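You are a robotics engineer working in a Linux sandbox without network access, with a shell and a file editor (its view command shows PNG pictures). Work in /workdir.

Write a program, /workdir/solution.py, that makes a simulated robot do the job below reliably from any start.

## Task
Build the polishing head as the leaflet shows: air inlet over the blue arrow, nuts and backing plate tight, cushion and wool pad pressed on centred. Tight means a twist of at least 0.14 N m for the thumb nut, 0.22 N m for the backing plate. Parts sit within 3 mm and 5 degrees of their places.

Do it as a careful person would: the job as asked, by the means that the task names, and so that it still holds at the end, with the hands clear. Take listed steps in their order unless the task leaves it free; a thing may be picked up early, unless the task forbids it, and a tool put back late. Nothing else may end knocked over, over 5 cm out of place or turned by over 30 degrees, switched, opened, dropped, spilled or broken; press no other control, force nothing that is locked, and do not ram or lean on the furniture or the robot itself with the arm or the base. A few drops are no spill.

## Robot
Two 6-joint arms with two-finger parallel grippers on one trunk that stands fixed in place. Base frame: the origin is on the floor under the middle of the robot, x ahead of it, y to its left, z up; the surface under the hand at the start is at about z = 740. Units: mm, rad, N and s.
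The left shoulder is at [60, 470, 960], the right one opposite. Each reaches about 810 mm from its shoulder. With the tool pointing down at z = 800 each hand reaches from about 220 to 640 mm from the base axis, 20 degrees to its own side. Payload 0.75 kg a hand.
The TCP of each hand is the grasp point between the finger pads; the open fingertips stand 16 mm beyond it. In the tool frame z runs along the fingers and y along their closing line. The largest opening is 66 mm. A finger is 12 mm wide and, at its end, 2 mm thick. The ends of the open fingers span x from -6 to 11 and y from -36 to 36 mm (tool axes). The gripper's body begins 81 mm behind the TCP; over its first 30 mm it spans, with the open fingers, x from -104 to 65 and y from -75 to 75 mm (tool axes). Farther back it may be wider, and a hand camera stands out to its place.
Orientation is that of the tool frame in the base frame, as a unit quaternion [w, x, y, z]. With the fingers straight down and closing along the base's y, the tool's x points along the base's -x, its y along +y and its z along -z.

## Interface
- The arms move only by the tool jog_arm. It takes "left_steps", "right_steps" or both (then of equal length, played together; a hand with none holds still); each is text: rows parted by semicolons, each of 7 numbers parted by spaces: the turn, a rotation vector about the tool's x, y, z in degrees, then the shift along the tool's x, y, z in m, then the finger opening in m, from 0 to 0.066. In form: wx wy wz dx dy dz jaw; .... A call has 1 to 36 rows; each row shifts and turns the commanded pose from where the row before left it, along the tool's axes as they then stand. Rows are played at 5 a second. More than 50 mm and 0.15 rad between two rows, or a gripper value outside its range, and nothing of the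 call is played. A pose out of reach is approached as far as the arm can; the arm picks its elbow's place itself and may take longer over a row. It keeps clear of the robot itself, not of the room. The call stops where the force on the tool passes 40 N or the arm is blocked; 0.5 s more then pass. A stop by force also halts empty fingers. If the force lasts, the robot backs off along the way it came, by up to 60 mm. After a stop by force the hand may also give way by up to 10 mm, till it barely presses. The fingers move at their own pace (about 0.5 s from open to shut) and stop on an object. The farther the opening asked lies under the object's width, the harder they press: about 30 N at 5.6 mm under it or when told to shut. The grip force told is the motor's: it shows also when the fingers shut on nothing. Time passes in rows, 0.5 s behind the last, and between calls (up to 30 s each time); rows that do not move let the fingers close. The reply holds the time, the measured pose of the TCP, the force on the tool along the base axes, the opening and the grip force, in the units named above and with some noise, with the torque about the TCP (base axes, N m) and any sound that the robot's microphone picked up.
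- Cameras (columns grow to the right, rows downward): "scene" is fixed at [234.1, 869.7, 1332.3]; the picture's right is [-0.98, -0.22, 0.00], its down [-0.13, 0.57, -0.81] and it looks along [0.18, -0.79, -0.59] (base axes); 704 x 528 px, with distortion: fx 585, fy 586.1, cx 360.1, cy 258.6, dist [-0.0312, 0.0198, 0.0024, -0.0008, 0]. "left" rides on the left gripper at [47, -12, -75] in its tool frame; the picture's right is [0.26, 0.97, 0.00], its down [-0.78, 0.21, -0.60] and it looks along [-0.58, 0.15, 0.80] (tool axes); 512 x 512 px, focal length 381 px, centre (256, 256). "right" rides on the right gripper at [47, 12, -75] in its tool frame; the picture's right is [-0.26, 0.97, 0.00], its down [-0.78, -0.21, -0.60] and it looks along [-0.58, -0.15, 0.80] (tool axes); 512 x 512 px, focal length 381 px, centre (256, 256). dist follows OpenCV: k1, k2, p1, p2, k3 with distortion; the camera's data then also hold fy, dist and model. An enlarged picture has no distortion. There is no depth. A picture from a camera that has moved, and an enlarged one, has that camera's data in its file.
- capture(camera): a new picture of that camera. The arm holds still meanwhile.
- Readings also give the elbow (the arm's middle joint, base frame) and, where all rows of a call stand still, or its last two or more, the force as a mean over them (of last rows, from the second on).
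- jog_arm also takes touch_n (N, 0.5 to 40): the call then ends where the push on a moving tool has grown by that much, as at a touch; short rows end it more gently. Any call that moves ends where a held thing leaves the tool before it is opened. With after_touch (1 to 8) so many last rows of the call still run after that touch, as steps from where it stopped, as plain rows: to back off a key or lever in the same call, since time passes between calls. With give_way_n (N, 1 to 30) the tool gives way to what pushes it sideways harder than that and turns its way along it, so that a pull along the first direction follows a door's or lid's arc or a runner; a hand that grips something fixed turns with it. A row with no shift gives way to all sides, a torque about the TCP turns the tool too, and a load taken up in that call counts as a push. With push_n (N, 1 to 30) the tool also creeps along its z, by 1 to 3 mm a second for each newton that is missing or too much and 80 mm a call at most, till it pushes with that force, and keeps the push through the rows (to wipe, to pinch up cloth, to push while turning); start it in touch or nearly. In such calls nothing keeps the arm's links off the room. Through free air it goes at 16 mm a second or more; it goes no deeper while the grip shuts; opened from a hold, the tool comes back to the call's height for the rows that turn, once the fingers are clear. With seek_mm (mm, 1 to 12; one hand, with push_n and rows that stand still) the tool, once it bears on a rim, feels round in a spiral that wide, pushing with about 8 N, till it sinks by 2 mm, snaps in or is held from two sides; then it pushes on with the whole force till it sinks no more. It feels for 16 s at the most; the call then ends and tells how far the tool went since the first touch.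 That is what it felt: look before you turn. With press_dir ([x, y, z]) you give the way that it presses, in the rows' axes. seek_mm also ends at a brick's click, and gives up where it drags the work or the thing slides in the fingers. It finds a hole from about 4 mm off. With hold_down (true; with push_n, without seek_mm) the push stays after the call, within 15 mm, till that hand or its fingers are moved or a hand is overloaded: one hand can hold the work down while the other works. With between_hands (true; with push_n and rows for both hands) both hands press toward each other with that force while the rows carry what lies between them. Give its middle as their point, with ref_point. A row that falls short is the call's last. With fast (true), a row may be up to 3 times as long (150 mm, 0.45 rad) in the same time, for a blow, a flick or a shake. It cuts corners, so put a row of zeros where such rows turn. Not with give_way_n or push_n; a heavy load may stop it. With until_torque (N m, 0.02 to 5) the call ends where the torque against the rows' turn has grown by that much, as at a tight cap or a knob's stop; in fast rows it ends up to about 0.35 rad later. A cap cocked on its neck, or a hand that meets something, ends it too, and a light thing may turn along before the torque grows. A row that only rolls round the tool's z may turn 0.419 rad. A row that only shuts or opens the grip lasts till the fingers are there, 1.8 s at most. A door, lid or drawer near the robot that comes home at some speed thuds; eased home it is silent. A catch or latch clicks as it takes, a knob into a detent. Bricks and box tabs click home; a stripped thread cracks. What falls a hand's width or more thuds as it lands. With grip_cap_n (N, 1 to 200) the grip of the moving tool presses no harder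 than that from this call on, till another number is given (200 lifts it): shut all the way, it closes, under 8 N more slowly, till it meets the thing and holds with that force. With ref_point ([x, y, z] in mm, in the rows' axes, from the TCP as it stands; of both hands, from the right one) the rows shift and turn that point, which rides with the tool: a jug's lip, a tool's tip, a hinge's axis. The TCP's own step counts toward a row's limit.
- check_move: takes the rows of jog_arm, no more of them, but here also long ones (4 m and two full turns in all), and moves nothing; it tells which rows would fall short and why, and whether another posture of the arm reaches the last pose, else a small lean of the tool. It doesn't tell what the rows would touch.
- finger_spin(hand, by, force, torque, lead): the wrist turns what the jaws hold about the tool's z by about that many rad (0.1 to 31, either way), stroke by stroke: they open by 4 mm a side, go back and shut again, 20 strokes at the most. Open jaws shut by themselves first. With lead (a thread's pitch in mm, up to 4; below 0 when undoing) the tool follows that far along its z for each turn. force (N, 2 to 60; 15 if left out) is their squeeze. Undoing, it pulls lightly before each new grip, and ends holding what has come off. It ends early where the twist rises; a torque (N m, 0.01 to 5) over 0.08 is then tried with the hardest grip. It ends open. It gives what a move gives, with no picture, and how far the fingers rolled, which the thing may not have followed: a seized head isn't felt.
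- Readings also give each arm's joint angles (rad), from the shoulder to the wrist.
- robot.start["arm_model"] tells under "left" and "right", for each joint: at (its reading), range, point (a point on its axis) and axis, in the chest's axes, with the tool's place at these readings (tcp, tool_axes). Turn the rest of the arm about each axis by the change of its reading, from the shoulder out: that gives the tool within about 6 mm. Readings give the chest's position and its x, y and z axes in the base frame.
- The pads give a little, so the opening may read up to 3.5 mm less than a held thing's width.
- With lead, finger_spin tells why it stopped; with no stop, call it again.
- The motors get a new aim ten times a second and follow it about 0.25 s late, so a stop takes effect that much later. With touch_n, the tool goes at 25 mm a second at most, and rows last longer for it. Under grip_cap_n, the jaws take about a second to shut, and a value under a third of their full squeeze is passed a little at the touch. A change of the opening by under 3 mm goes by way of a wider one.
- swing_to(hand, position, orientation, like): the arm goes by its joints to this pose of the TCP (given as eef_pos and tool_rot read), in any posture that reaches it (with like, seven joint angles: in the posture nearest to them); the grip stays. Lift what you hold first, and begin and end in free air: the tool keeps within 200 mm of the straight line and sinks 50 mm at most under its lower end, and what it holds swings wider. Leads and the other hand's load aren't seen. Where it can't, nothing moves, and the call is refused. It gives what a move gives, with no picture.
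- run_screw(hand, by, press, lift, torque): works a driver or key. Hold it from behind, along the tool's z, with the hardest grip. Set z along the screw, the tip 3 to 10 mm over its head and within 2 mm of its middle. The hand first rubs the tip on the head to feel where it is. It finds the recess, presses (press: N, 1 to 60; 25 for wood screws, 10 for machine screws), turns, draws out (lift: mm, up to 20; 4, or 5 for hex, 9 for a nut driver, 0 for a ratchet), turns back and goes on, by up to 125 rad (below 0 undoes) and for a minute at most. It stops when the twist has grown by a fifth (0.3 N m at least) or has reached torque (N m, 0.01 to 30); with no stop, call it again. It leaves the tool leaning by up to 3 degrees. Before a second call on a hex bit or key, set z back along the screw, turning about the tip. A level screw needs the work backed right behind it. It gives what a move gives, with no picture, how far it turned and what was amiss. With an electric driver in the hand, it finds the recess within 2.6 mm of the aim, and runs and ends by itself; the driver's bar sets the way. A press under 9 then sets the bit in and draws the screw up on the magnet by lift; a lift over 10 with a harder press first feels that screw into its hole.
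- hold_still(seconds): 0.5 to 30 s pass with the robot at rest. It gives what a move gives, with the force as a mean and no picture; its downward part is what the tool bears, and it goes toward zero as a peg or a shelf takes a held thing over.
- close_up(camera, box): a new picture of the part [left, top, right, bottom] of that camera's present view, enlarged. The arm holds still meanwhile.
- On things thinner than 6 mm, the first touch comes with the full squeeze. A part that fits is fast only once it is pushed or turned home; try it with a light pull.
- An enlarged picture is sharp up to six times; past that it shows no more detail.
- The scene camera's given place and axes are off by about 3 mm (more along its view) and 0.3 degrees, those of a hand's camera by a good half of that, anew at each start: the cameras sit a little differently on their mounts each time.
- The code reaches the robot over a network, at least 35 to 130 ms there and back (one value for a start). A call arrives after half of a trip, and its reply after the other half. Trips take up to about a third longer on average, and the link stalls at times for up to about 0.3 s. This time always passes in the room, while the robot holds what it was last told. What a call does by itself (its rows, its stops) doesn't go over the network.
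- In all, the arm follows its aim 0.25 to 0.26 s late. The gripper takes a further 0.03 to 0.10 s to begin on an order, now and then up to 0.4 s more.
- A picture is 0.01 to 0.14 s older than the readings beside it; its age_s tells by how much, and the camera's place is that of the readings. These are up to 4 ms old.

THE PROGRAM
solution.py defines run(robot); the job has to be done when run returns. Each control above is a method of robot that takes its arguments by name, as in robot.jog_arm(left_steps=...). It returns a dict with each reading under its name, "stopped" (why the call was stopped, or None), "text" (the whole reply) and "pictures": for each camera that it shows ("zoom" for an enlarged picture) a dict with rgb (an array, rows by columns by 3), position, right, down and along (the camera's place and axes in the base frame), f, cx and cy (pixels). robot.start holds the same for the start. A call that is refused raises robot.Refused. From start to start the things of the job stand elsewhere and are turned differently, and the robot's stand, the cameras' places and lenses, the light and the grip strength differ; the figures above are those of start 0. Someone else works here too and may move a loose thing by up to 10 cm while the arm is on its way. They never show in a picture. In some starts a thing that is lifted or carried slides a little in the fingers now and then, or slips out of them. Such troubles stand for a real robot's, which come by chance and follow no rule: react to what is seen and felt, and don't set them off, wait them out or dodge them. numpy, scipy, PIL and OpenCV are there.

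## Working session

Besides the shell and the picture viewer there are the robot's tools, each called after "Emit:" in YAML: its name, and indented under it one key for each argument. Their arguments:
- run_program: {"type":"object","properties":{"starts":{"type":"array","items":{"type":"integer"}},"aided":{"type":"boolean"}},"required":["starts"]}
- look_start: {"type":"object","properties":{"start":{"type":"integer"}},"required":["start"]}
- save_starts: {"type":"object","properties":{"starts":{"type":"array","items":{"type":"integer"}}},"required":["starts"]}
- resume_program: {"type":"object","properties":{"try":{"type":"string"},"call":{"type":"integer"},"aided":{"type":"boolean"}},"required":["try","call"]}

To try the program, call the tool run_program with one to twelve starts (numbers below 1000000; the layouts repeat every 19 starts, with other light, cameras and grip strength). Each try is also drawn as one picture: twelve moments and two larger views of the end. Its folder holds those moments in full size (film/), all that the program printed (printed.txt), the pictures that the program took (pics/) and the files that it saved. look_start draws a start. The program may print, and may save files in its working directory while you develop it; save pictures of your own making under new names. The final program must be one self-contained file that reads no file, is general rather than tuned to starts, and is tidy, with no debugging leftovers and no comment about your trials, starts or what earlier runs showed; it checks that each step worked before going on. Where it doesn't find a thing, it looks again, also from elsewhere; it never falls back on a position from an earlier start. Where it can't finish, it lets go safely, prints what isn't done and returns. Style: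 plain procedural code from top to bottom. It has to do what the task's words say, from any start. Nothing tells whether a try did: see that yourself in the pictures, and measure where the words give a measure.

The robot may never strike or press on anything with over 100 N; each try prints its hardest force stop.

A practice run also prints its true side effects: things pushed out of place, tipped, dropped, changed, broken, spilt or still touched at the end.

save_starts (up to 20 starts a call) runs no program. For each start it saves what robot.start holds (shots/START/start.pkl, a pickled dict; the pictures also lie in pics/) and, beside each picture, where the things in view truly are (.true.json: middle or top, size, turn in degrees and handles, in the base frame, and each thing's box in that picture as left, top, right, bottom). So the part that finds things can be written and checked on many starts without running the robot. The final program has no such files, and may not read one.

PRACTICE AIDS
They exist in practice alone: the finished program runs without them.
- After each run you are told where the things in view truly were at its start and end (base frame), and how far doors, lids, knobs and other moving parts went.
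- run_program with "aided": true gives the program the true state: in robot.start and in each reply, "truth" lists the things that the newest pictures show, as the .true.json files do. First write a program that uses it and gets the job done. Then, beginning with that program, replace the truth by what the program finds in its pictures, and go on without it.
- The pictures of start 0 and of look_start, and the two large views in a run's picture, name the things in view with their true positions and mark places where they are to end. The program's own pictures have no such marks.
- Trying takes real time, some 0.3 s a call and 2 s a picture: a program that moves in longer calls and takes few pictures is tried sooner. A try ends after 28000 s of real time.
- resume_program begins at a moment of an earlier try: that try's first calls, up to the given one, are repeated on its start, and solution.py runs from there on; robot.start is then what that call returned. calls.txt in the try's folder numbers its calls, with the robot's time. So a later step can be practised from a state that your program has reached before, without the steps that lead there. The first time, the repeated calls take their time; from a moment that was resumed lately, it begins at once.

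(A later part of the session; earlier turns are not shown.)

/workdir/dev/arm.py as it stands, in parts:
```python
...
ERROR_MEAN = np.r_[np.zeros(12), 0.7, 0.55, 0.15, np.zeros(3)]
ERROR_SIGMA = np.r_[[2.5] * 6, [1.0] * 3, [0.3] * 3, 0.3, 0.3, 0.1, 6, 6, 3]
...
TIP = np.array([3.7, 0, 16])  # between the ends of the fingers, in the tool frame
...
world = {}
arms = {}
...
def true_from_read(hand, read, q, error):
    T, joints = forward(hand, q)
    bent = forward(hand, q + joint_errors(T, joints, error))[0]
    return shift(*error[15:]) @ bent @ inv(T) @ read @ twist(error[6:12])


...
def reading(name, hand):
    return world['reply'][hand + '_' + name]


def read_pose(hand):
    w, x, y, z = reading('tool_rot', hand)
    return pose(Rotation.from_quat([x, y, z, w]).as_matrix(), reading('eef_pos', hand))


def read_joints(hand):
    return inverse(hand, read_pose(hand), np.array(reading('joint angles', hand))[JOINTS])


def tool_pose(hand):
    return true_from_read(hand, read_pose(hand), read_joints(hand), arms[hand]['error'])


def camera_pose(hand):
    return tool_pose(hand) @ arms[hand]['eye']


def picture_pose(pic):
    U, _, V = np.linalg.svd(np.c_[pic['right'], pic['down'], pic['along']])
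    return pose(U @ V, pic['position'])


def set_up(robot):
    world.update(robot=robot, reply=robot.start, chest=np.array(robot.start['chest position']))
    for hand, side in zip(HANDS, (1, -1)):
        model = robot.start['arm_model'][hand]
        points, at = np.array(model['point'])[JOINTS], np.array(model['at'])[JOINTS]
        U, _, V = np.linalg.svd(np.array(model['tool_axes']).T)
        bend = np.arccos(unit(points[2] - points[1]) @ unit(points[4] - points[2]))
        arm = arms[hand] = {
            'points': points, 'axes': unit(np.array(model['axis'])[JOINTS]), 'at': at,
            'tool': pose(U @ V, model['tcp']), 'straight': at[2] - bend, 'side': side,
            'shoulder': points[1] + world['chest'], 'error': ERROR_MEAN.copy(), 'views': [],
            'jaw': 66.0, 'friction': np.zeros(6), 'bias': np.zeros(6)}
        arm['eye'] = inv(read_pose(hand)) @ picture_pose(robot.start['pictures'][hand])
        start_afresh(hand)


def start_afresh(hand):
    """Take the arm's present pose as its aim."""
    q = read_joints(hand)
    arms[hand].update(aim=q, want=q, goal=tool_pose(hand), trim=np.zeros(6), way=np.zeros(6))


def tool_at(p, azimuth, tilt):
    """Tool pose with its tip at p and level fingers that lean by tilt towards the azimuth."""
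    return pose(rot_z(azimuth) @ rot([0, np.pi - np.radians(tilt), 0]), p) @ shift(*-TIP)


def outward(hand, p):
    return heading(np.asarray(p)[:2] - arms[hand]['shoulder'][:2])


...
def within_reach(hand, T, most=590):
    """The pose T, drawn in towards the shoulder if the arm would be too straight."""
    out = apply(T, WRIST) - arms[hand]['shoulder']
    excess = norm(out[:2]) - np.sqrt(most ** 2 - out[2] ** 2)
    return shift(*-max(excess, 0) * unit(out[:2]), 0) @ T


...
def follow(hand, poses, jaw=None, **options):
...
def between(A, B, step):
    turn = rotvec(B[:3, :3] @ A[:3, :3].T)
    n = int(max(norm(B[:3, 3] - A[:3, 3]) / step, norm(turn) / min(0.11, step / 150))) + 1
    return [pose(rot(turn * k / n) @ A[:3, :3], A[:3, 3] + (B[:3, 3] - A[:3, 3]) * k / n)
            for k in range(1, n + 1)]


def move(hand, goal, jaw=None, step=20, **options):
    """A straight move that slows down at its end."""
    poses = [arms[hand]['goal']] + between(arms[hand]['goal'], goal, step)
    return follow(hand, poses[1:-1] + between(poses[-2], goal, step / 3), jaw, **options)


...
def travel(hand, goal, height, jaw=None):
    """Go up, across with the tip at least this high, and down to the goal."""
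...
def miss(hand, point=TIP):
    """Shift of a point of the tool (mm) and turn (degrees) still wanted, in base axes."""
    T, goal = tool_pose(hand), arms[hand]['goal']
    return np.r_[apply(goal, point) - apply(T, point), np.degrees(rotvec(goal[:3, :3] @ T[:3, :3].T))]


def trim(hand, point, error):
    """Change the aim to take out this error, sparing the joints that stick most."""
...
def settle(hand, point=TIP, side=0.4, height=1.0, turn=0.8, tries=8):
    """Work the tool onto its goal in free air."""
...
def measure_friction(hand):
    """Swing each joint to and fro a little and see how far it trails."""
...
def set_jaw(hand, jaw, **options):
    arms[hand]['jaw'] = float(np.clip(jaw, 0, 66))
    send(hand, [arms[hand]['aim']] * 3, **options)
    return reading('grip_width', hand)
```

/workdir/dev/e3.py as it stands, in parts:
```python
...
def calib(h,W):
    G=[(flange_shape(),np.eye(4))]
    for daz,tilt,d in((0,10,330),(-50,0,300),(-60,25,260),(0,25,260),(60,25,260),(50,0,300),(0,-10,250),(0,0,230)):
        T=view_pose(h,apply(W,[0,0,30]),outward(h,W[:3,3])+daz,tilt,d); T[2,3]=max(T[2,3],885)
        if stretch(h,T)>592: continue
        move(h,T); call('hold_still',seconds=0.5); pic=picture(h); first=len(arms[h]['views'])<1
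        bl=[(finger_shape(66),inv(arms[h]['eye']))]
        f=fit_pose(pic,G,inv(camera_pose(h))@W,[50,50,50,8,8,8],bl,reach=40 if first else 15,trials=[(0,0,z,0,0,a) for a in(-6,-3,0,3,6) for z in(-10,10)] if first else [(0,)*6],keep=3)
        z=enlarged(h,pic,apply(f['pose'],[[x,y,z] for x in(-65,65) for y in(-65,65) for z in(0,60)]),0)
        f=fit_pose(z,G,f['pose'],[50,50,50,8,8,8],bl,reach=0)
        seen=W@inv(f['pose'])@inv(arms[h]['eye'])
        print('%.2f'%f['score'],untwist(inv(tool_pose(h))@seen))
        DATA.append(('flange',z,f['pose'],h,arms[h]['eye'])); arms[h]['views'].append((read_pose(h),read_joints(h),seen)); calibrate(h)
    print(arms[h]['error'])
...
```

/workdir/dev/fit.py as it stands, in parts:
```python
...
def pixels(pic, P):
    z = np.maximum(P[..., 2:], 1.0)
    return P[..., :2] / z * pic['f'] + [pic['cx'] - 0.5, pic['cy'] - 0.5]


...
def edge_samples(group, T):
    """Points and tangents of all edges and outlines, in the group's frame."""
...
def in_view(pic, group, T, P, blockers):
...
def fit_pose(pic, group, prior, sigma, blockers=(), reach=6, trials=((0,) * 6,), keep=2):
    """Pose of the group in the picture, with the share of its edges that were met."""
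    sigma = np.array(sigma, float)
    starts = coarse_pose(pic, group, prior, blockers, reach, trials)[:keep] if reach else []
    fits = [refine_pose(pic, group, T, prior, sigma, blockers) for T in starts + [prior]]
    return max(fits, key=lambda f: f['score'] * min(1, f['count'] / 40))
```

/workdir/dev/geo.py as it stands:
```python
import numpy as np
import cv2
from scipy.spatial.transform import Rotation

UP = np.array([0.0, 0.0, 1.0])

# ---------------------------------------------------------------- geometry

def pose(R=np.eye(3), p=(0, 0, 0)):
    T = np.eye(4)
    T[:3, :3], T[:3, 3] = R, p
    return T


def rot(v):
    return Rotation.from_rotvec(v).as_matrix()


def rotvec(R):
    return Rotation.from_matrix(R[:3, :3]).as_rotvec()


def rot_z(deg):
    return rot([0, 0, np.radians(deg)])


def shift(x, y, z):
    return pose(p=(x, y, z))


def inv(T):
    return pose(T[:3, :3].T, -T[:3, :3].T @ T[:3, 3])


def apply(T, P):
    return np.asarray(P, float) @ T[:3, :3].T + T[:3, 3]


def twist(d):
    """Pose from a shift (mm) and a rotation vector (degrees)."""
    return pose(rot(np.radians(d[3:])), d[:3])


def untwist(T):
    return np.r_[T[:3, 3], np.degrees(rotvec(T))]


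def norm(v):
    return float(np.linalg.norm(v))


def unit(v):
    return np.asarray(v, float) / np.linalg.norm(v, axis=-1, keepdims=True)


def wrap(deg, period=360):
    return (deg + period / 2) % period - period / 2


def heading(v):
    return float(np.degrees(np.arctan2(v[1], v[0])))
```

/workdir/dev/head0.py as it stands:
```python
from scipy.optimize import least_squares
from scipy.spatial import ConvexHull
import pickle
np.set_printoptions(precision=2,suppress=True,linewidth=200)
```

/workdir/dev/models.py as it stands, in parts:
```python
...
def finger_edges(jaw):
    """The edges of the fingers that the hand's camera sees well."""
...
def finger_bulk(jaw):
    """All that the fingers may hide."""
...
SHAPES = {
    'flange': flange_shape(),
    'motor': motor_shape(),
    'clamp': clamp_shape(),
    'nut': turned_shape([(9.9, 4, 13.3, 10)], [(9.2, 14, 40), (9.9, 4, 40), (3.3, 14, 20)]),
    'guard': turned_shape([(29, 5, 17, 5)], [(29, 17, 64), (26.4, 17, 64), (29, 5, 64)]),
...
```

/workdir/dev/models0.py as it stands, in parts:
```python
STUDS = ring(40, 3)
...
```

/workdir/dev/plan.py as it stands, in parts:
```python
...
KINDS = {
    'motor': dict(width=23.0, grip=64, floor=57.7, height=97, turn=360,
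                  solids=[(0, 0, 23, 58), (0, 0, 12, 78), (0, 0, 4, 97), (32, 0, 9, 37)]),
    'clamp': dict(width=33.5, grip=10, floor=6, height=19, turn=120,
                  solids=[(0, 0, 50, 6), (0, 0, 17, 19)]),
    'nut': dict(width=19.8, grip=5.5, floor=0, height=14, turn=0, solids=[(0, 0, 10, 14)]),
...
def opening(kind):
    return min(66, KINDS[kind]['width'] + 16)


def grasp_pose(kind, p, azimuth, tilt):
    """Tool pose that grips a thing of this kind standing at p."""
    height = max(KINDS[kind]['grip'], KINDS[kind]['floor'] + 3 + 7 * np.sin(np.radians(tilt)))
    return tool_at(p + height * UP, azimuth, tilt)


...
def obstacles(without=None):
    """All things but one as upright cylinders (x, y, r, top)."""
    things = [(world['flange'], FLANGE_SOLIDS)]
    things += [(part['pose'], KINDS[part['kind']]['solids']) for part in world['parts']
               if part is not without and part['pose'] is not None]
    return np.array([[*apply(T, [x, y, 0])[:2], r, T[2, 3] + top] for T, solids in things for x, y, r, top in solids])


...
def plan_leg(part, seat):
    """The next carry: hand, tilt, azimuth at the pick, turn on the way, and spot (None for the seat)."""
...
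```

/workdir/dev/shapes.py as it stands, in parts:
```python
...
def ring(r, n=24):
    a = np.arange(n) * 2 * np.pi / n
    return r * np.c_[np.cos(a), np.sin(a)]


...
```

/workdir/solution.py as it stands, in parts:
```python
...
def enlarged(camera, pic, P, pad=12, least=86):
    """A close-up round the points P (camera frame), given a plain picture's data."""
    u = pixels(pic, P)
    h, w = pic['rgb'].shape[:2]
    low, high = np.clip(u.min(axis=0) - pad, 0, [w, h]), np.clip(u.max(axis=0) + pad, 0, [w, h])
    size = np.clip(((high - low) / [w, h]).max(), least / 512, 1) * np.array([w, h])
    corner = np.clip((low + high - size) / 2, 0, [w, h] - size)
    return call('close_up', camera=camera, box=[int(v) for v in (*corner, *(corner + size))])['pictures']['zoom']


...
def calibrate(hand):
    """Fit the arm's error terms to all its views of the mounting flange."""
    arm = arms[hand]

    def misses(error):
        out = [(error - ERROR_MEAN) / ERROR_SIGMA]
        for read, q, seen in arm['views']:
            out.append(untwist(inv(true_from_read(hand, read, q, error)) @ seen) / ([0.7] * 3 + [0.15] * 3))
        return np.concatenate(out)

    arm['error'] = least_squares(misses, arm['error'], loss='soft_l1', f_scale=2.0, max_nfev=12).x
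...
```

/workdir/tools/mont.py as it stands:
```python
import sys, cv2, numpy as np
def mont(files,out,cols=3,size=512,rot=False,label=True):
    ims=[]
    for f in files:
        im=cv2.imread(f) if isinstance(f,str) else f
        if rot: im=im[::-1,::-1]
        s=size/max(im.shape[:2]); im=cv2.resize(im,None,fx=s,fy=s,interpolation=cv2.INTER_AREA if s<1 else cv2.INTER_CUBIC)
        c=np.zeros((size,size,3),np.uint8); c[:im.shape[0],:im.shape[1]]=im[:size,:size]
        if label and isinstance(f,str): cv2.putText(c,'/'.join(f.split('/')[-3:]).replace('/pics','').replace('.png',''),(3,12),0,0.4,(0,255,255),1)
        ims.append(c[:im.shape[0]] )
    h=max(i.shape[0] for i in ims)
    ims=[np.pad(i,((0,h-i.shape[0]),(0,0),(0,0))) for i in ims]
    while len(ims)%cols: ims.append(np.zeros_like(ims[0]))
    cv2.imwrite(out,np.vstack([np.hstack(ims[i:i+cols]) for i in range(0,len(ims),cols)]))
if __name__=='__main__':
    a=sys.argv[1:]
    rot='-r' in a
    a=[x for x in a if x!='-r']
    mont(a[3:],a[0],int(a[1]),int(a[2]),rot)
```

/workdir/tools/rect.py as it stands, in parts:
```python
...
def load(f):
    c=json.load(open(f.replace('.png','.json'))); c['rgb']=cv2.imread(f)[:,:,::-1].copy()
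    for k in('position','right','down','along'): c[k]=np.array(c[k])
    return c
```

```bash
cd /workdir/dev; cat > see.py <<'E'

# ---------------------------------------------------------------- looking with a hand

def picture(camera):
    return call('capture', camera=camera)['pictures'][camera]


def enlarged(camera, P):
    """A close-up round the points P, which are given in the camera's frame."""
    lens = world['robot'].start['pictures'][camera]
    u = pixels(lens, P)
    full = np.array(lens['rgb'].shape[1::-1])
    low, high = np.clip(u.min(axis=0), 0, full), np.clip(u.max(axis=0), 0, full)
    size = np.clip(((high - low) / full).max(), 0.17, 1) * full
    corner = np.clip((low + high - size) / 2, 0, full - size)
    return call('close_up', camera=camera, box=[int(v) for v in (*corner, *(corner + size))])['pictures']['zoom']


def shapes_of(parts, frame):
    return [(SHAPES[part['kind']], inv(frame) @ part['pose']) for part in parts]


def look(hand, group, T, sigma, reach, others=(), trials=((0,) * 6,)):
    """Fit a group that is expected at T in a close-up; others are things that may hide it."""
    camera = camera_pose(hand)
    prior = inv(camera) @ T
    P = edge_samples(group, prior)[0]
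    P = apply(prior, P[::5])
    pic = enlarged(hand, np.concatenate([P + [dx, dy, 0] for dx, dy in ring(reach + 3, 4)]))
    blockers = [(finger_bulk(reading('grip_width', hand)), inv(arms[hand]['eye']))]
    blockers += [(shape, inv(camera) @ A) for shape, A in others]
    fit = fit_pose(pic, group, prior, sigma, blockers, reach, trials)
    note_fit(pic, group, fit, prior, blockers)
    return camera @ fit['pose'], fit['score'] * min(1, fit['count'] / 40)


def view_pose(hand, p, azimuth, tilt, distance):
    """Tool pose from which the hand's camera sees p a little above the fingertips."""
    T = tool_at(np.zeros(3), azimuth, tilt)
    camera = T @ arms[hand]['eye']
    return shift(*(p - apply(camera, unit([0, -0.15, 1]) * distance))) @ T


# ---------------------------------------------------------------- calibration

def find_eye(hand):
    """Where the hand's camera truly sits, from the open fingers in its picture."""
    arm = arms[hand]
    fit = fit_pose(picture(hand), [(finger_edges(reading('grip_width', hand)), np.eye(4))],
                   inv(arm['eye']), [2, 2, 2, 0.2, 0.2, 0.2], reach=4)
    if fit['score'] > 0.4:
        arm['eye'] = inv(fit['pose'])
    return fit['score'] > 0.4


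def fit_errors(hand):
    """Fit the arm's error terms to all its views of the mounting flange."""
    arm = arms[hand]

    def misses(error):
        out = [(error - ERROR_MEAN) / ERROR_SIGMA]
        for read, q, seen in arm['views']:
            out.append(untwist(inv(true_from_read(hand, read, q, error)) @ seen) / ([0.7] * 3 + [0.15] * 3))
        return np.concatenate(out)

    arm['error'] = least_squares(misses, arm['error'], loss='soft_l1', f_scale=2.0, max_nfev=12).x


def calibrate(hand):
    """Look at the mounting flange from several sides to learn how the readings are off."""
    arm, W = arms[hand], world['flange']
    group = [(SHAPES['flange'], np.eye(4))]
    for turn, tilt, distance in ((0, 10, 330), (-50, 0, 300), (-60, 25, 260), (0, 25, 260),
                                 (60, 25, 260), (50, 0, 300), (0, -10, 250), (0, 0, 230)):
        T = view_pose(hand, apply(W, [0, 0, 30]), outward(hand, W[:3, 3]) + turn, tilt, distance)
        T = within_reach(hand, shift(0, 0, max(0, W[2, 3] + 150 - T[2, 3])) @ T, 580)
        travel(hand, T, W[2, 3] + 130)
        if not arm['views']:
            measure_friction(hand)
            find_eye(hand)
        call('hold_still', seconds=0.5)
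        reach, trials = 15, [(0,) * 6]
        if not arm['views']:
            reach, trials = 45, [(0, 0, z, 0, 0, yaw) for yaw in (-6, -3, 0, 3, 6) for z in (-10, 10)]
        seen, score = look(hand, group, W, [50, 50, 50, 8, 8, 8], reach, trials=trials)
        if score < 0.5:
            seen, score = look(hand, group, seen, [50, 50, 50, 8, 8, 8], 5)
        if score > 0.42:
            arm['views'].append((read_pose(hand), read_joints(hand), W @ inv(seen) @ tool_pose(hand)))
            fit_errors(hand)
            arm['goal'] = tool_pose(hand)
    return len(arm['views']) >= 4
E
cat > dbg.py <<'E'

# ---- dev only
NAMES={'air motor':'motor','clamp flange':'clamp','thumb nut':'nut','splash guard':'guard','backing plate':'plate','foam cushion':'cushion','small wool pad':'pad'}
FITS=[0]; LOG=[]; SAVE=[True]
def truth_pose(t):
    p=np.array([*t['centre'][:2],740.]); a=0
    if t['name']=='air motor': a=t['yaw']-90; p-=rot_z(a)@[8.5,0,0]
    if t['name']=='clamp flange': a=t['yaw']+90; p-=rot_z(a)@[10,0,0]
    return pose(rot_z(a),p)
def note_fit(pic,group,fit,prior,blockers):
    FITS[0]+=1; T=fit['pose']; d=untwist(inv(prior)@T)
    LOG.append('  fit %d %.2f n%d %s'%(FITS[0],fit['score'],fit['count'],d))
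    if SAVE[0]:
        im=(255*(pic['rgb'][:,:,::-1]/255.)**.7).astype(np.uint8).copy()
        P,D=edge_samples(group,T); ok=in_view(pic,group,T,P,blockers)
        for p in pixels(pic,apply(T,P[ok])): cv2.circle(im,(int(p[0]*16),int(p[1]*16)),14,(0,255,0),-1,cv2.LINE_AA,4)
        cv2.putText(im,'%d %.2f n%d'%(FITS[0],fit['score'],fit['count']),(4,500),0,.6,(0,255,255),2)
        cv2.imwrite('fit%03d.jpg'%FITS[0],im)
def log(*a):
    LOG.append('%.0f '%world['reply']['t']+' '.join(str(np.round(x,2)) if isinstance(x,(float,np.ndarray)) else str(x) for x in a))
def dump():
    open('log.txt','w').write('\n'.join(LOG)+'\n')
def checkpoint(name):
    pickle.dump((arms,{k:v for k,v in world.items() if k not in('robot','reply')},{c:{k:v for k,v in p.items() if k not in('features','oriented')} for c,p in world['lenses'].items()}),open('ck_%s.pkl'%name,'wb'))
    log('CHECKPOINT',name,'calls',CALLS[0])
CALLS=[0]
_call=call
def call(name,**a):
    r=_call(name,**a); CALLS[0]+=1
    if r.get('stopped'): log('STOPPED',name,r['stopped'])
    for line in r['text'].split('\n'):
        if 'sound' in line.lower() or 'heard' in line.lower(): log('SOUND',line)
    if 'truth' in r: world['truth']=r['truth']
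    return r
def restore(robot,path):
    a,w,l=pickle.load(open(path,'rb')); arms.update(a); world.update(w); world.update(robot=robot,reply=robot.start,lenses=l)
def truth(name): return [(t['centre'],{k:t[k] for k in t if k not in('name','centre','size','box','handles')}) for t in world.get('truth',[]) if NAMES.get(t['name'])==name]
def snap(name,p,half=90):
    lens=world['lenses']['scene']; C=inv(picture_pose(lens))
    z=enlarged('scene',apply(C,[np.array(p)+[x,y,z] for x in(-half,half) for y in(-half,half) for z in(0,half)]))
    cv2.imwrite('snap_%s.jpg'%name,(255*(z['rgb'][:,:,::-1]/255.)**.7).astype(np.uint8))
def aided_survey(robot):
    TR=robot.start['truth']; F=[t for t in TR if t['name']=='mounting flange'][0]['centre']
    world.update(flange=shift(F[0],F[1],740),table=740.)
    world['parts']=[dict(kind=NAMES[t['name']],pose=truth_pose(t),seated=False) for t in TR if t['name'] in NAMES]
E
sed -i "s/lens = world\['robot'\].start\['pictures'\]\[camera\]/lens = world['lenses'][camera]/" see.py
sed -i "s/world.update(robot=robot, reply=robot.start, chest=np.array(robot.start\['chest position'\]))/world.update(robot=robot, reply=robot.start, lenses=robot.start['pictures'],\n                 chest=np.array(robot.start['chest position']))/" arm.py
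cat > job.py <<'E'

# ---------------------------------------------------------------- picking and placing

ON_TABLE = [10, 10, 0.7, 0.3, 0.3, 10]


def raised(T, height):
    return shift(0, 0, height) @ T


def safe_height(kind=None):
    """Height of the fingertips at which they, and what they hold, pass over everything."""
    return obstacles()[:, 3].max() + 25 + (KINDS[kind]['grip'] + 5 if kind else 0)


def park(hand):
    side = arms[hand]['side']
    travel(hand, tool_at([230, side * 690, world['chest'][2] + 40], side * 50, 0), world['chest'][2], 66)


def scenery(without=None):
    parts = [part for part in world['parts'] if part is not without and part['pose'] is not None]
    return [(SHAPES['flange'], world['flange'])] + shapes_of(parts, np.eye(4))


def lower(hand, goal, point=TIP, step=3.0):
    """Go to the goal in short steps, taking out the error after each."""
    for T in between(arms[hand]['goal'], goal, step):
        trim(hand, point, miss(hand, point) * [1, 1, 0.5, 1, 1, 1])
        follow(hand, [T])
        log('   low', apply(T, point)[2], miss(hand, point), reading('force', hand))


def pick(part, leg):
    hand, kind = leg['hand'], part['kind']
    shape, data = SHAPES[kind], KINDS[kind]
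    above = data['height'] - data['grip']
    travel(hand, raised(grasp_pose(kind, part['pose'][:3, 3], leg['azimuth'], leg['tilt']), above + 25),
           safe_height(), opening(kind))
    call('hold_still', seconds=0.5)
    part['pose'], score = look(hand, [(shape, np.eye(4))], part['pose'], ON_TABLE, 10, scenery(part))
    grasp = grasp_pose(kind, part['pose'][:3, 3], leg['azimuth'], leg['tilt'])
    move(hand, raised(grasp, above + 4), step=10)
    log('hover', miss(hand))
    settle(hand, side=1.2, height=2, turn=1.2)
    lower(hand, grasp, step=10)
    settle(hand, side=1.0, height=1.2, turn=1.2, tries=4)
    log('grasp', miss(hand))
    width = set_jaw(hand, 0)
    log('width', width, reading('gripper_force', hand), miss(hand))
    held = inv(tool_pose(hand)) @ part['pose']
    move(hand, raised(grasp, 25), step=10)
    call('hold_still', seconds=0.5)
    seen, score = look(hand, [(shape, np.eye(4))], tool_pose(hand) @ held, [3, 3, 3, 4, 4, 4], 3)
    log('lifted', reading('grip_width', hand), untwist(inv(held) @ inv(tool_pose(hand)) @ seen))
    return inv(tool_pose(hand)) @ seen


def built():
    return [(SHAPES['flange'], np.eye(4))] + shapes_of([p for p in world['parts'] if p['seated']], world['flange'])


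def line_up(hand, part, held, seat, height):
    """Look at the held part and at the work, and bring the part over its seat."""
    shape = SHAPES[part['kind']]
    call('hold_still', seconds=0.5)
    seen, score = look(hand, [(shape, np.eye(4))], tool_pose(hand) @ held, [2, 2, 2, 3, 3, 3], 3)
    held = inv(tool_pose(hand)) @ seen
    W, score = look(hand, built(), world['flange'], [3, 3, 3, 0.5, 0.5, 0.5], 4, [(shape, seen)])
    log('lineup', untwist(inv(W @ seat) @ seen))
    goal = W @ seat
    if not KINDS[part['kind']]['turn']:
        goal = goal @ pose(rot_z(heading((inv(goal) @ arms[hand]['goal'] @ held)[:3, 0])))
    goal = goal @ inv(held)
    move(hand, raised(goal, height), step=10)
    ok = settle(hand, held[:3, 3])
    log('settled', ok, miss(hand, held[:3, 3]))
    return held, goal, W
E
cat > e6.py <<'E'
def carry(part,seat,entry):
    leg=plan_leg(part,world['flange']@seat); log(leg); h=leg['hand']; k=part['kind']
    held=pick(part,leg); S=world['flange']@seat
    if KINDS[k]['turn']: S=S@pose(rot_z(KINDS[k]['turn']*round((heading(part['pose'][:3,0])+leg['turn']-heading(S[:3,0]))/KINDS[k]['turn'])))
    else: S=pose(rot_z(heading(part['pose'][:3,0])+leg['turn']),S[:3,3])
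    seat=inv(world['flange'])@S
    travel(h,raised(S@inv(held),entry+12),safe_height(k))
    held,goal,W=line_up(h,part,held,seat,entry+4)
    held,goal,W=line_up(h,part,held,seat,entry+3)
    return h,held,goal,seat
def check(h,part,seat):
    call('hold_still',seconds=0.5)
    S=world['flange']@seat; G=built()
    W,s=look(h,G,world['flange'],[3,3,3,.5,.5,.5],4,[(SHAPES[part['kind']],S)])
    seen,s=look(h,[(SHAPES[part['kind']],np.eye(4))],W@seat,[3,3,5,3,3,3],5,[(g,W@A) for g,A in G])
    log('CHECK',s,untwist(inv(W@seat)@seen),'W',untwist(inv(world['flange'])@W),truth(part['kind'])); return world['flange']@inv(W)@seen
def main(robot):
    set_up(robot); aided_survey(robot); park('right'); h='left'
    log(calibrate(h),arms[h]['error'],arms[h]['friction']*1e3,arms[h]['bias']*1e3); checkpoint('cal')
    for k,seat,entry in(('motor',pose(rot_z(180),[0,0,10]),8),('clamp',shift(0,0,67.7),20)):
        part=[p for p in world['parts'] if p['kind']==k][0]
        h,held,goal,seat=carry(part,seat,entry); snap(k+'0',world['flange'][:3,3])
        lower(h,raised(goal,-4),held[:3,3],2); check(h,part,seat); snap(k+'1',world['flange'][:3,3])
        set_jaw(h,KINDS[k]['width']+8); log('open',miss(h)); check(h,part,seat); 
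        move(h,raised(goal,50),step=8); part['pose']=check(h,part,seat); part['seated']=True; checkpoint(k)
def run(robot):
    try: main(robot)
    finally: dump()
E
cat > mk.sh <<'E'
#!/bin/bash
cd /workdir/dev; cat geo.py head0.py shapes.py fit.py models.py arm.py plan.py see.py job.py dbg.py "$@" > ../solution.py; python3 -m py_compile ../solution.py
E
chmod +x mk.sh; ./mk.sh e6.py
```

```text
(no output)
```

Emit:
run_program:
  starts: [4]
  aided: true

```text
start 4: the program ran to its end; ended at 158 s after 144 calls; force stops 0; side effects: none; picture: runs/009_start4/film.png
truly, at the start (base frame, mm): air motor middle [346.0, 194.0, 788.0], turned 13.0 degrees; clamp flange middle [421.0, 434.0, 749.0], turned -58.0 degrees; splash guard middle [611.0, 218.0, 748.0], turned -133.0 degrees; thumb nut middle [381.0, 115.0, 747.0], turned -173.0 degrees; thumb nut middle [567.0, 81.0, 747.0], turned -134.0 degrees; thumb nut middle [431.0, -15.0, 747.0], turned -107.0 degrees; backing plate middle [545.0, 339.0, 755.0], turned -9.0 degrees; foam cushion middle [573.0, 3.0, 746.0], turned 57.0 degrees; small wool pad middle [472.0, -115.0, 749.0], turned 2.0 degrees; mounting flange middle [490.0, 170.0, 786.0], turned -90.0 degrees
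truly, at the end (base frame, mm): air motor middle [482.0, 170.0, 799.0], turned -90.0 degrees; clamp flange middle [501.0, 169.0, 818.0], turned -90.0 degrees; splash guard middle [611.0, 218.0, 748.0], turned -133.0 degrees; thumb nut middle [381.0, 115.0, 747.0], turned -173.0 degrees; thumb nut middle [567.0, 81.0, 747.0], turned -134.0 degrees; thumb nut middle [431.0, -15.0, 747.0], turned -107.0 degrees; backing plate middle [545.0, 339.0, 755.0], turned -9.0 degrees; foam cushion middle [573.0, 3.0, 746.0], turned 57.0 degrees; small wool pad middle [472.0, -115.0, 749.0], turned 2.0 degrees; mounting flange middle [490.0, 170.0, 786.0], turned -90.0 degrees; leaflet middle [774.0, 162.0, 873.0], turned -91.0 degrees; test amplifier middle [555.0, -885.0, 790.0], turned -90.0 degrees
```

```bash
cd /workdir/runs/009_start4; cat log.txt | cut -c1-220; python3 ../../tools/mont.py /tmp/m1.png 6 320 fit*.jpg snap*.jpg
```

```text
  fit 1 0.72 n541 [-12.29  14.03 -15.06   1.69   2.75   0.85]
  fit 2 0.68 n532 [ 1.29 -1.   -0.12 -0.14 -0.1  -0.21]
  fit 3 0.65 n494 [ 0.55  0.17  0.32  0.28 -0.08 -0.02]
  fit 4 0.67 n525 [ 0.52  0.57  1.27 -0.08 -0.18  0.08]
  fit 5 0.69 n525 [-0.21  0.25 -1.29 -0.07  0.18 -0.1 ]
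  fit 6 0.70 n545 [-0.06 -0.29 -0.02 -0.07  0.28 -0.11]
  fit 7 0.71 n534 [ 0.29  0.13 -0.51  0.2  -0.12 -0.01]
  fit 8 0.72 n522 [ 0.27  0.11 -0.49  0.13 -0.14  0.01]
48 True [ 0.21 -0.79 -0.14 -0.69 -1.73 -0.23  0.42  0.01  0.24  0.21 -0.23  0.    0.44  0.48  0.11 -4.44 -1.83 -1.09] [ 2.39 10.03  7.88  2.89  3.26  4.1 ] [ 0.79 -7.15 -0.44 -0.07 -3.38  2.01]
48 CHECKPOINT cal calls 32
48 {'hand': 'left', 'tilt': np.int64(0), 'azimuth': np.int64(20), 'turn': np.int64(260), 'spot': None, 'cost': np.float64(3.5656206593262705)}
  fit 9 0.74 n208 [ 0.51  0.65 -0.09  0.28 -0.11  0.06]
55 hover [-1.16  2.15 -2.84  0.12  0.4  -0.18]
57    low 831.66 [-0.52  0.32 -0.26  0.02  0.38 -0.05] [1.3, -0.7, 1.5]
58    low 822.41 [ 0.22 -0.47 -0.44 -0.14  0.    0.08] [0.6, -1.1, 1.6]
58    low 813.16 [-0.76 -0.32 -0.86  0.2   0.07  0.11] [1.0, -1.2, 2.7]
59    low 803.91 [-0.29 -0.62 -0.37  0.23 -0.04  0.1 ] [0.8, -0.6, 1.9]
59 grasp [-0.29 -0.62 -0.37  0.23 -0.04  0.1 ]
60 width 22.2 33.1 [-0.19 -0.64 -0.06  0.12 -0.06 -0.01]
  fit 10 0.72 n170 [-0.26  0.15 -0.06  0.03 -0.14  0.11]
63 lifted 22.2 [-0.26  0.15 -0.06  0.03 -0.14  0.11]
  fit 11 0.66 n170 [ 0.04 -0.14 -0.16 -0.15 -0.04  0.15]
  fit 12 0.67 n180 [ 0.45  0.07 -0.2  -0.09  0.04  0.05]
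72 lineup [ 1.12 -0.09 16.95 -0.34 -0.54 -0.01]
79 settled True [ 0.23  0.32 -0.16 -0.03 -0.36  0.18]
  fit 13 0.68 n170 [-0.01 -0.01  0.02  0.01  0.01 -0.14]
  fit 14 0.64 n169 [ 0.31  0.08 -0.4  -0.08  0.09  0.08]
80 lineup [ 0.21  0.25 12.58 -0.01 -0.3  -0.35]
81 settled True [ 0.02  0.26 -0.69 -0.   -0.14 -0.3 ]
82    low 758.72 [-0.12  0.14 -2.37 -0.01 -0.14  0.19] [-0.2, 0.1, -2.9]
83    low 756.85 [-0.2  -0.05 -4.14 -0.01 -0.14 -0.13] [-0.4, 0.3, -2.5]
84    low 754.97 [-2.41  1.17 -5.53  0.37  0.29  0.2 ] [0.5, 0.2, -2.2]
85    low 753.1 [ 0.43  1.2  -2.83  0.23  0.12  0.04] [-0.3, 0.7, -0.7]
85    low 751.22 [ 0.26 -0.41 -1.92 -0.01  0.02 -0.12] [0.0, 0.2, -1.7]
86    low 749.35 [ 0.43 -0.73 -0.91 -0.17  0.01  0.37] [0.5, 0.1, -0.7]
87    low 747.47 [-0.85  0.22 -2.79  0.07  0.27 -0.43] [-0.1, 0.0, 4.1]
88    low 745.6 [-1.26  0.43 -4.55  0.23  0.28 -0.52] [-1.2, 0.6, 10.1]
  fit 15 0.67 n156 [ 0.66  0.11 -0.18 -0.07  0.01  0.07]
  fit 16 0.70 n164 [-0.53 -0.15  0.54 -0.24 -0.1  -0.08]
89 CHECK 0.7 [-0.53 -0.15  0.54 -0.24 -0.1  -0.08] W [ 0.66  0.11 -0.18 -0.07  0.01  0.07] [([482.0, 170.0, 799.0], {'yaw': -90.0, 'tilt': 0, 'foot_top_z': [751.0, 848.0]})]
92 open [-0.95  0.41 -4.55  0.39  0.29 -0.52]
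  fit 17 0.66 n155 [ 0.53  0.04 -0.18 -0.01  0.09  0.  ]
  fit 18 0.70 n182 [-0.55 -0.06  0.65 -0.16 -0.01 -0.02]
93 CHECK 0.7 [-0.55 -0.06  0.65 -0.16 -0.01 -0.02] W [ 0.53  0.04 -0.18 -0.01  0.09  0.  ] [([482.0, 170.0, 799.0], {'yaw': -90.0, 'tilt': 0, 'foot_top_z': [751.0, 848.0]})]
  fit 19 0.67 n242 [ 0.11  0.17 -0.76  0.02  0.12 -0.01]
  fit 20 0.81 n199 [-0.45 -0.14  0.39 -0.19 -0.11  0.09]
97 CHECK 0.81 [-0.45 -0.14  0.39 -0.19 -0.11  0.09] W [ 0.11  0.17 -0.76  0.02  0.12 -0.01] [([482.0, 170.0, 799.0], {'yaw': -90.0, 'tilt': 0, 'foot_top_z': [751.0, 848.0]})]
97 CHECKPOINT motor calls 81
97 {'hand': 'left', 'tilt': np.int64(6), 'azimuth': np.int64(340), 'turn': np.int64(330), 'spot': None, 'cost': np.float64(3.4015865571709156)}
  fit 21 0.66 n203 [ 0.12 -1.2   0.78  0.09 -0.17 -0.12]
105 hover [-2.23  1.81 -1.77  0.49  0.3  -0.21]
107    low 757.28 [ 0.42 -0.03 -0.81  0.08 -0.08  0.02] [2.1, 0.5, 2.4]
107    low 750.78 [ 0.3  -0.19 -0.16 -0.02 -0.05  0.02] [0.3, -0.1, 2.5]
107 grasp [ 0.3  -0.19 -0.16 -0.02 -0.05  0.02]
109 width 32.3 33.3 [ 0.16  0.35  0.14  0.24  0.13 -0.09]
  fit 22 0.75 n161 [-0.15 -0.07  0.68  0.04 -0.36 -0.09]
112 lifted 32.3 [-0.15 -0.07  0.68  0.04 -0.36 -0.09]
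  fit 23 0.69 n161 [0.02 0.03 0.   0.05 0.06 0.16]
  fit 24 0.74 n159 [ 0.05  0.2  -0.49  0.19  0.1   0.04]
117 lineup [-0.86 -0.86 31.66 -0.04 -0.25 -0.11]
127 settled False [ 0.66 -0.99  1.96 -0.32 -0.46  0.24]
  fit 25 0.69 n161 [ 0.02 -0.04 -0.05 -0.21  0.05 -0.25]
  fit 26 0.73 n182 [-0.09  0.19 -0.62  0.07  0.17 -0.01]
128 lineup [-0.64  0.96 22.31  0.23  0.45 -0.44]
137 settled False [ 0.85  0.09  2.13 -0.57  0.11  0.57]
138    low 828.15 [ 0.05  0.34  0.43  0.1  -0.11 -0.03] [1.8, -2.5, 0.7]
138    low 826.23 [-0.56 -0.09 -0.9   0.26 -0.07 -0.28] [2.5, -1.7, 0.5]
139    low 824.3 [-0.73 -0.75 -2.26 -0.13  0.27  0.58] [2.2, -1.6, 1.8]
140    low 822.37 [-0.25  0.03 -2.67  0.02 -0.08 -0.43] [-1.0, 0.5, 1.1]
141    low 820.44 [-0.41  0.55 -2.31  0.31  0.04 -0.17] [0.6, 1.1, 2.0]
142    low 818.51 [-0.16 -0.03 -2.04  0.11 -0.12 -0.17] [0.8, -0.9, 2.0]
142    low 816.58 [-0.16 -0.33  0.18 -0.21  0.31  0.44] [-0.7, 1.3, -0.2]
143    low 814.65 [ 0.11 -0.33  0.37 -0.24 -0.07 -0.16] [-0.2, 2.0, 0.2]
144    low 812.73 [-0.65  0.27 -0.96  0.3   0.05  0.1 ] [0.6, -0.3, 1.4]
145    low 810.8 [-0.33  0.03 -0.5   0.16 -0.   -0.  ] [0.3, 0.7, 1.3]
146    low 808.87 [-0.46  0.29 -0.73  0.31  0.05  0.  ] [0.8, 0.2, 1.6]
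146    low 806.94 [-0.2  -0.29 -1.89 -0.23  0.18 -0.16] [0.2, -0.1, 3.6]
147    low 805.01 [-0.39 -0.06 -3.71 -0.14  0.14 -0.06] [-1.9, 2.4, 6.3]
148    low 803.08 [-0.77  0.2  -5.55 -0.03  0.34 -0.16] [-1.5, 2.3, 13.6]
  fit 27 0.68 n212 [ 0.25  0.13 -0.37  0.08  0.18  0.08]
  fit 28 0.74 n115 [ 0.37 -0.25  0.82  0.77  0.04 -0.27]
149 CHECK 0.74 [ 0.37 -0.25  0.82  0.77  0.04 -0.27] W [ 0.25  0.13 -0.37  0.08  0.18  0.08] [([501.0, 169.0, 818.0], {'yaw': -90.0, 'tilt': 0, 'foot_top_z': [809.0, 828.0]})]
152 open [-0.69  0.64 -5.35  0.08  0.28 -0.41]
  fit 29 0.66 n217 [ 0.12  0.06 -0.32  0.15  0.12  0.03]
  fit 30 0.73 n140 [ 0.44 -0.33  0.88  0.7  -0.01 -0.06]
153 CHECK 0.73 [ 0.44 -0.33  0.88  0.7  -0.01 -0.06] W [ 0.12  0.06 -0.32  0.15  0.12  0.03] [([501.0, 169.0, 818.0], {'yaw': -90.0, 'tilt': 0, 'foot_top_z': [809.0, 828.0]})]
  fit 31 0.71 n222 [ 0.    0.09 -0.54  0.17  0.16  0.05]
  fit 32 0.68 n181 [ 0.32 -0.21  1.1   0.4  -0.08 -0.01]
157 CHECK 0.68 [ 0.32 -0.21  1.1   0.4  -0.08 -0.01] W [ 0.    0.09 -0.54  0.17  0.16  0.05] [([501.0, 169.0, 818.0], {'yaw': -90.0, 'tilt': 0, 'foot_top_z': [809.0, 828.0]})]
157 CHECKPOINT clamp calls 144
```

View /tmp/m1.png

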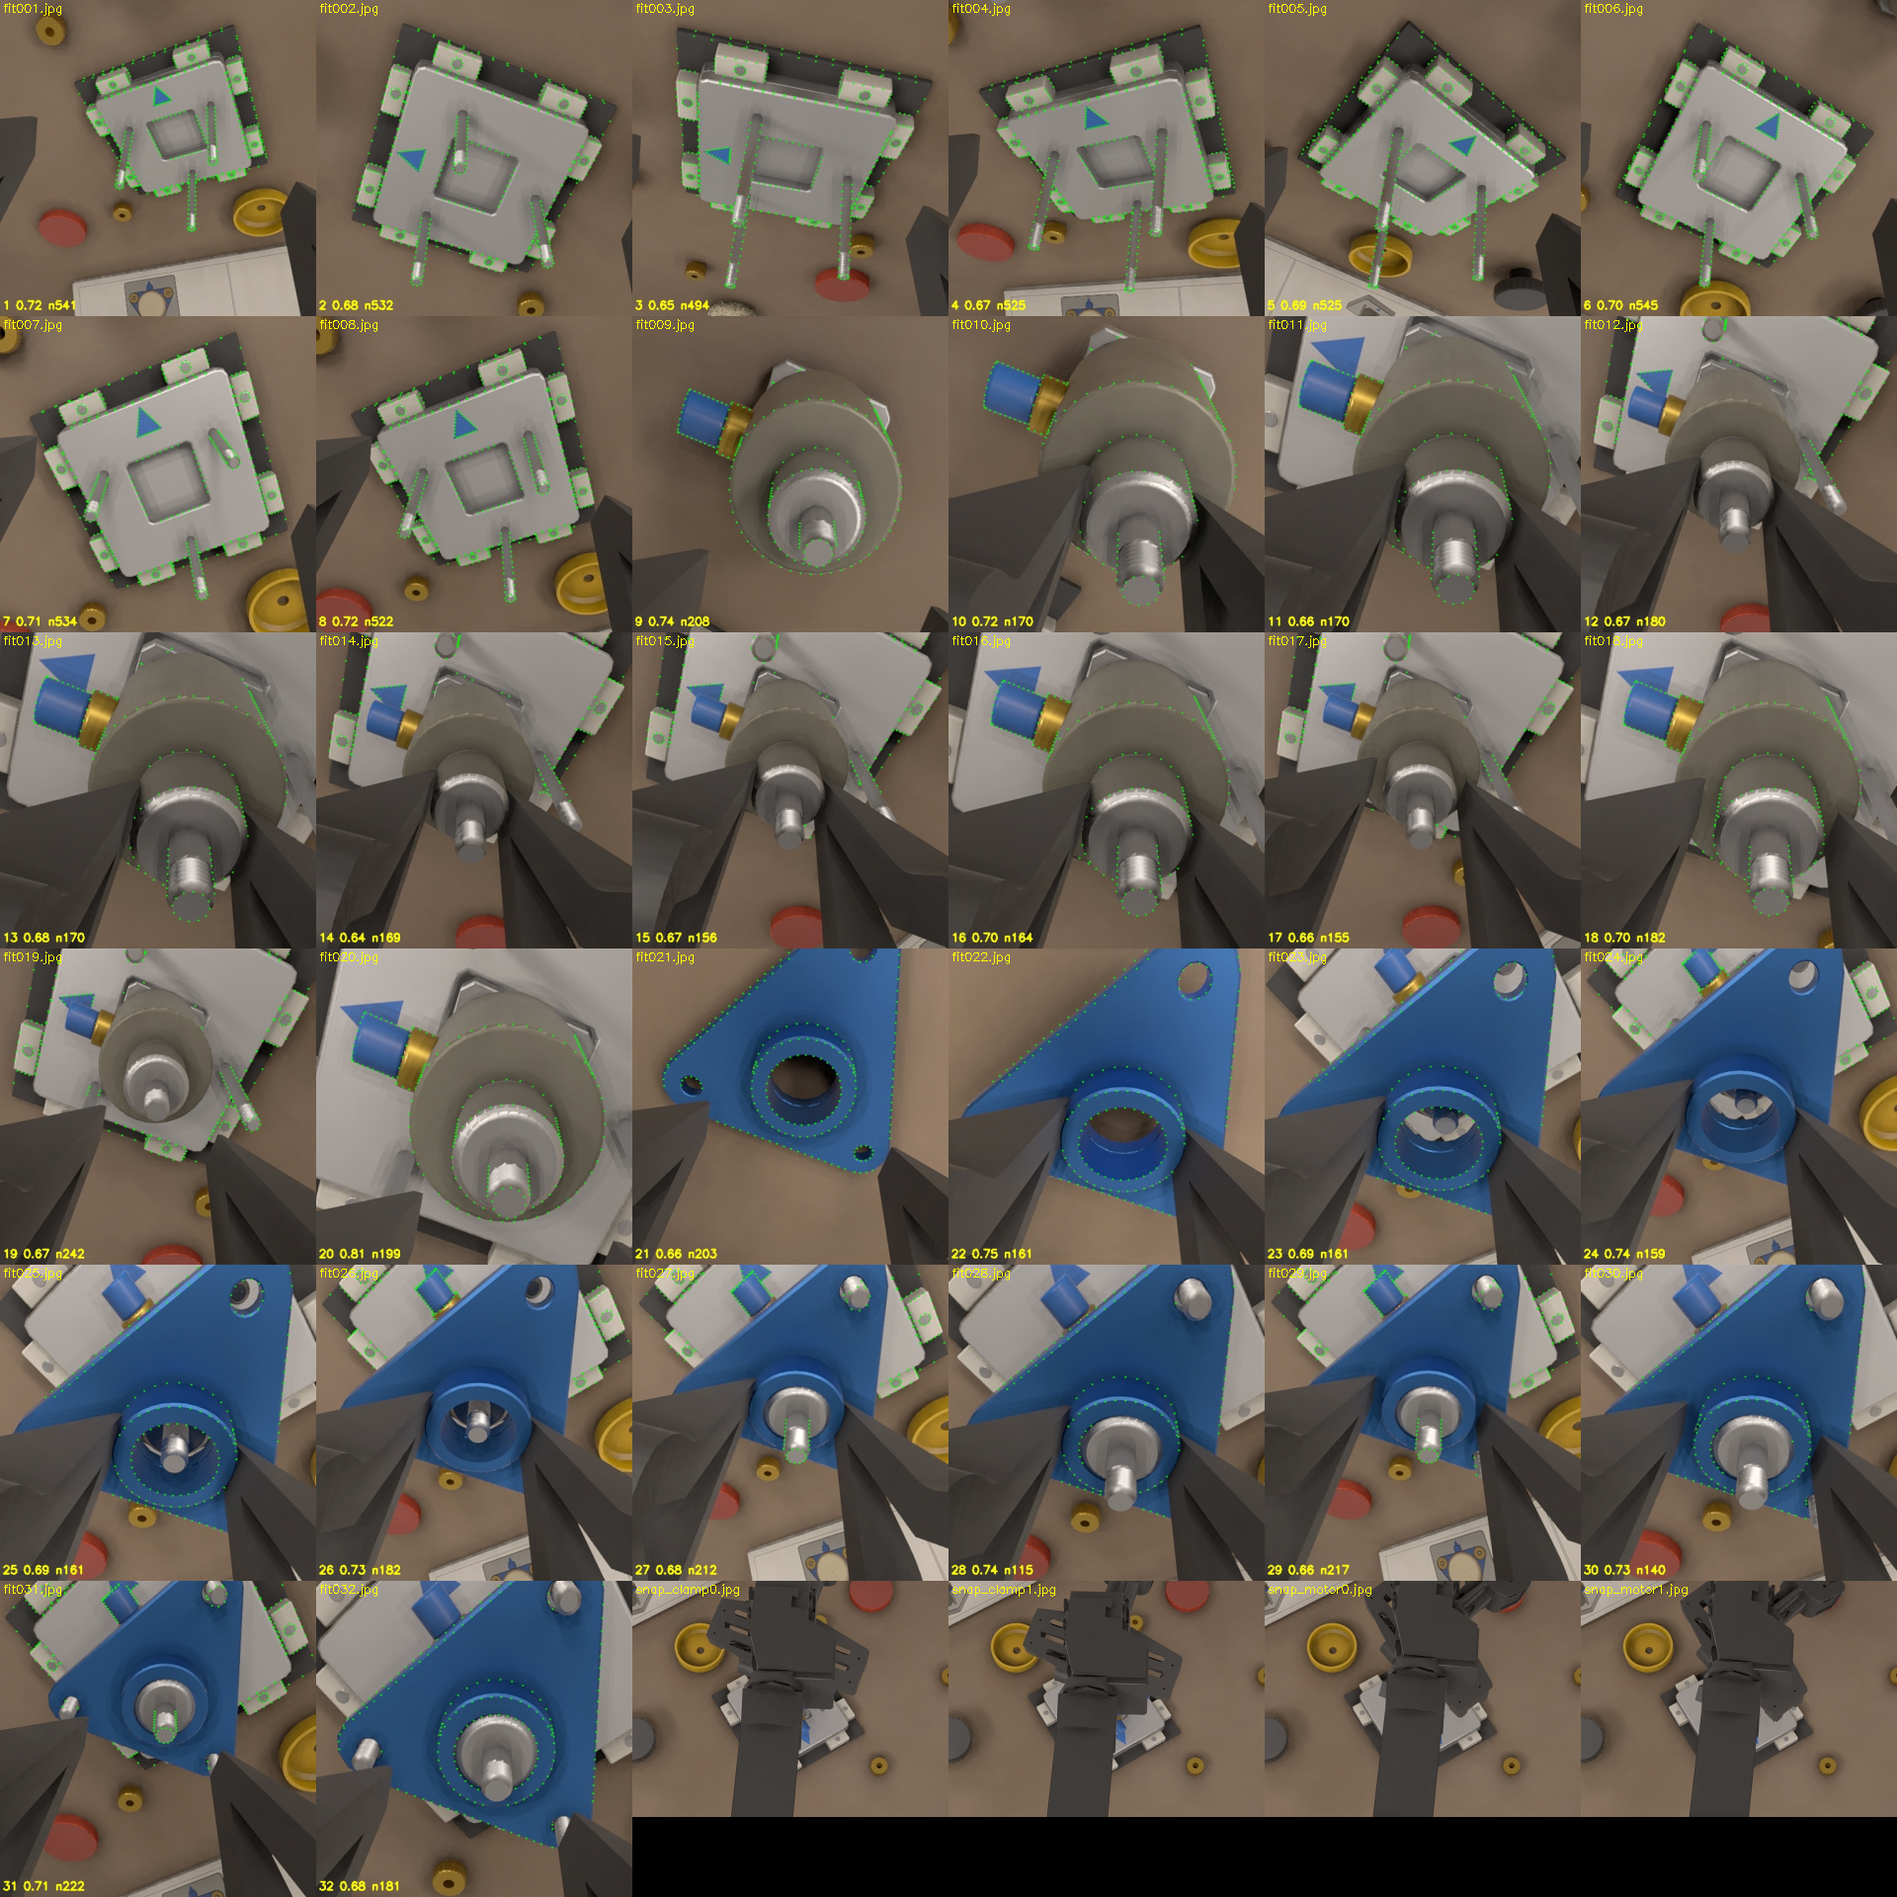

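```bash
cd /workdir/dev
python3 - <<'E'
s=open('e6.py').read()
open('e_common.py','w').write(s[:s.index('def main')]+s[s.index('def run(robot)'):])
E
cat > e7.py <<'E'
def main(robot):
    restore(robot,'/workdir/runs/009_start4/ck_clamp.pkl')
    part=[p for p in world['parts'] if p['kind']=='nut'][0]; seat=shift(*STUDS[1],74.7)
    global TILTS; TILTS=np.array([0])
    h,held,goal,seat=carry(part,seat,13)
    lower(h,raised(goal,6),held[:3,3],1.5); 
    S=seat@shift(0,0,10)
    check(h,part,S); checkpoint('on')
    for k in range(4):
        r=call('finger_spin',hand=h,by=6.28,force=15,lead=1.0,torque=0.2); LOG.append(r['text'][:900])
        start_afresh(h); check(h,part,S)
E
./mk.sh e_common.py e7.py; cat ../runs/009_start4/calls.txt | tail -3
```

```text
142 157.3 s hold_still
143 157.4 s close_up
144 157.7 s close_up
```

Emit:
resume_program:
  try: "009_start4"
  call: 144
  aided: true

```text
start 4: the program ran to its end; ended at 349 s after 61 calls; force stops 0; side effects: none; picture: runs/010_start4/film.png
truly, at the start (base frame, mm): air motor middle [346.0, 194.0, 788.0], turned 13.0 degrees; clamp flange middle [421.0, 434.0, 749.0], turned -58.0 degrees; splash guard middle [611.0, 218.0, 748.0], turned -133.0 degrees; thumb nut middle [381.0, 115.0, 747.0], turned -173.0 degrees; thumb nut middle [567.0, 81.0, 747.0], turned -134.0 degrees; thumb nut middle [431.0, -15.0, 747.0], turned -107.0 degrees; backing plate middle [545.0, 339.0, 755.0], turned -9.0 degrees; foam cushion middle [573.0, 3.0, 746.0], turned 57.0 degrees; small wool pad middle [472.0, -115.0, 749.0], turned 2.0 degrees; mounting flange middle [490.0, 170.0, 786.0], turned -90.0 degrees
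truly, at the end (base frame, mm): air motor middle [482.0, 170.0, 799.0], turned -90.0 degrees; clamp flange middle [501.0, 170.0, 818.0], turned -90.0 degrees; splash guard middle [611.0, 218.0, 748.0], turned -133.0 degrees; thumb nut middle [471.0, 205.0, 824.0], turned -168.0 degrees; thumb nut middle [567.0, 81.0, 747.0], turned -134.0 degrees; thumb nut middle [431.0, -15.0, 747.0], turned -107.0 degrees; backing plate middle [545.0, 339.0, 755.0], turned -9.0 degrees; foam cushion middle [573.0, 3.0, 746.0], turned 57.0 degrees; small wool pad middle [472.0, -115.0, 749.0], turned 2.0 degrees; mounting flange middle [490.0, 170.0, 786.0], turned -90.0 degrees; leaflet middle [774.0, 162.0, 873.0], turned -91.0 degrees; test amplifier middle [555.0, -885.0, 790.0], turned -90.0 degrees
```

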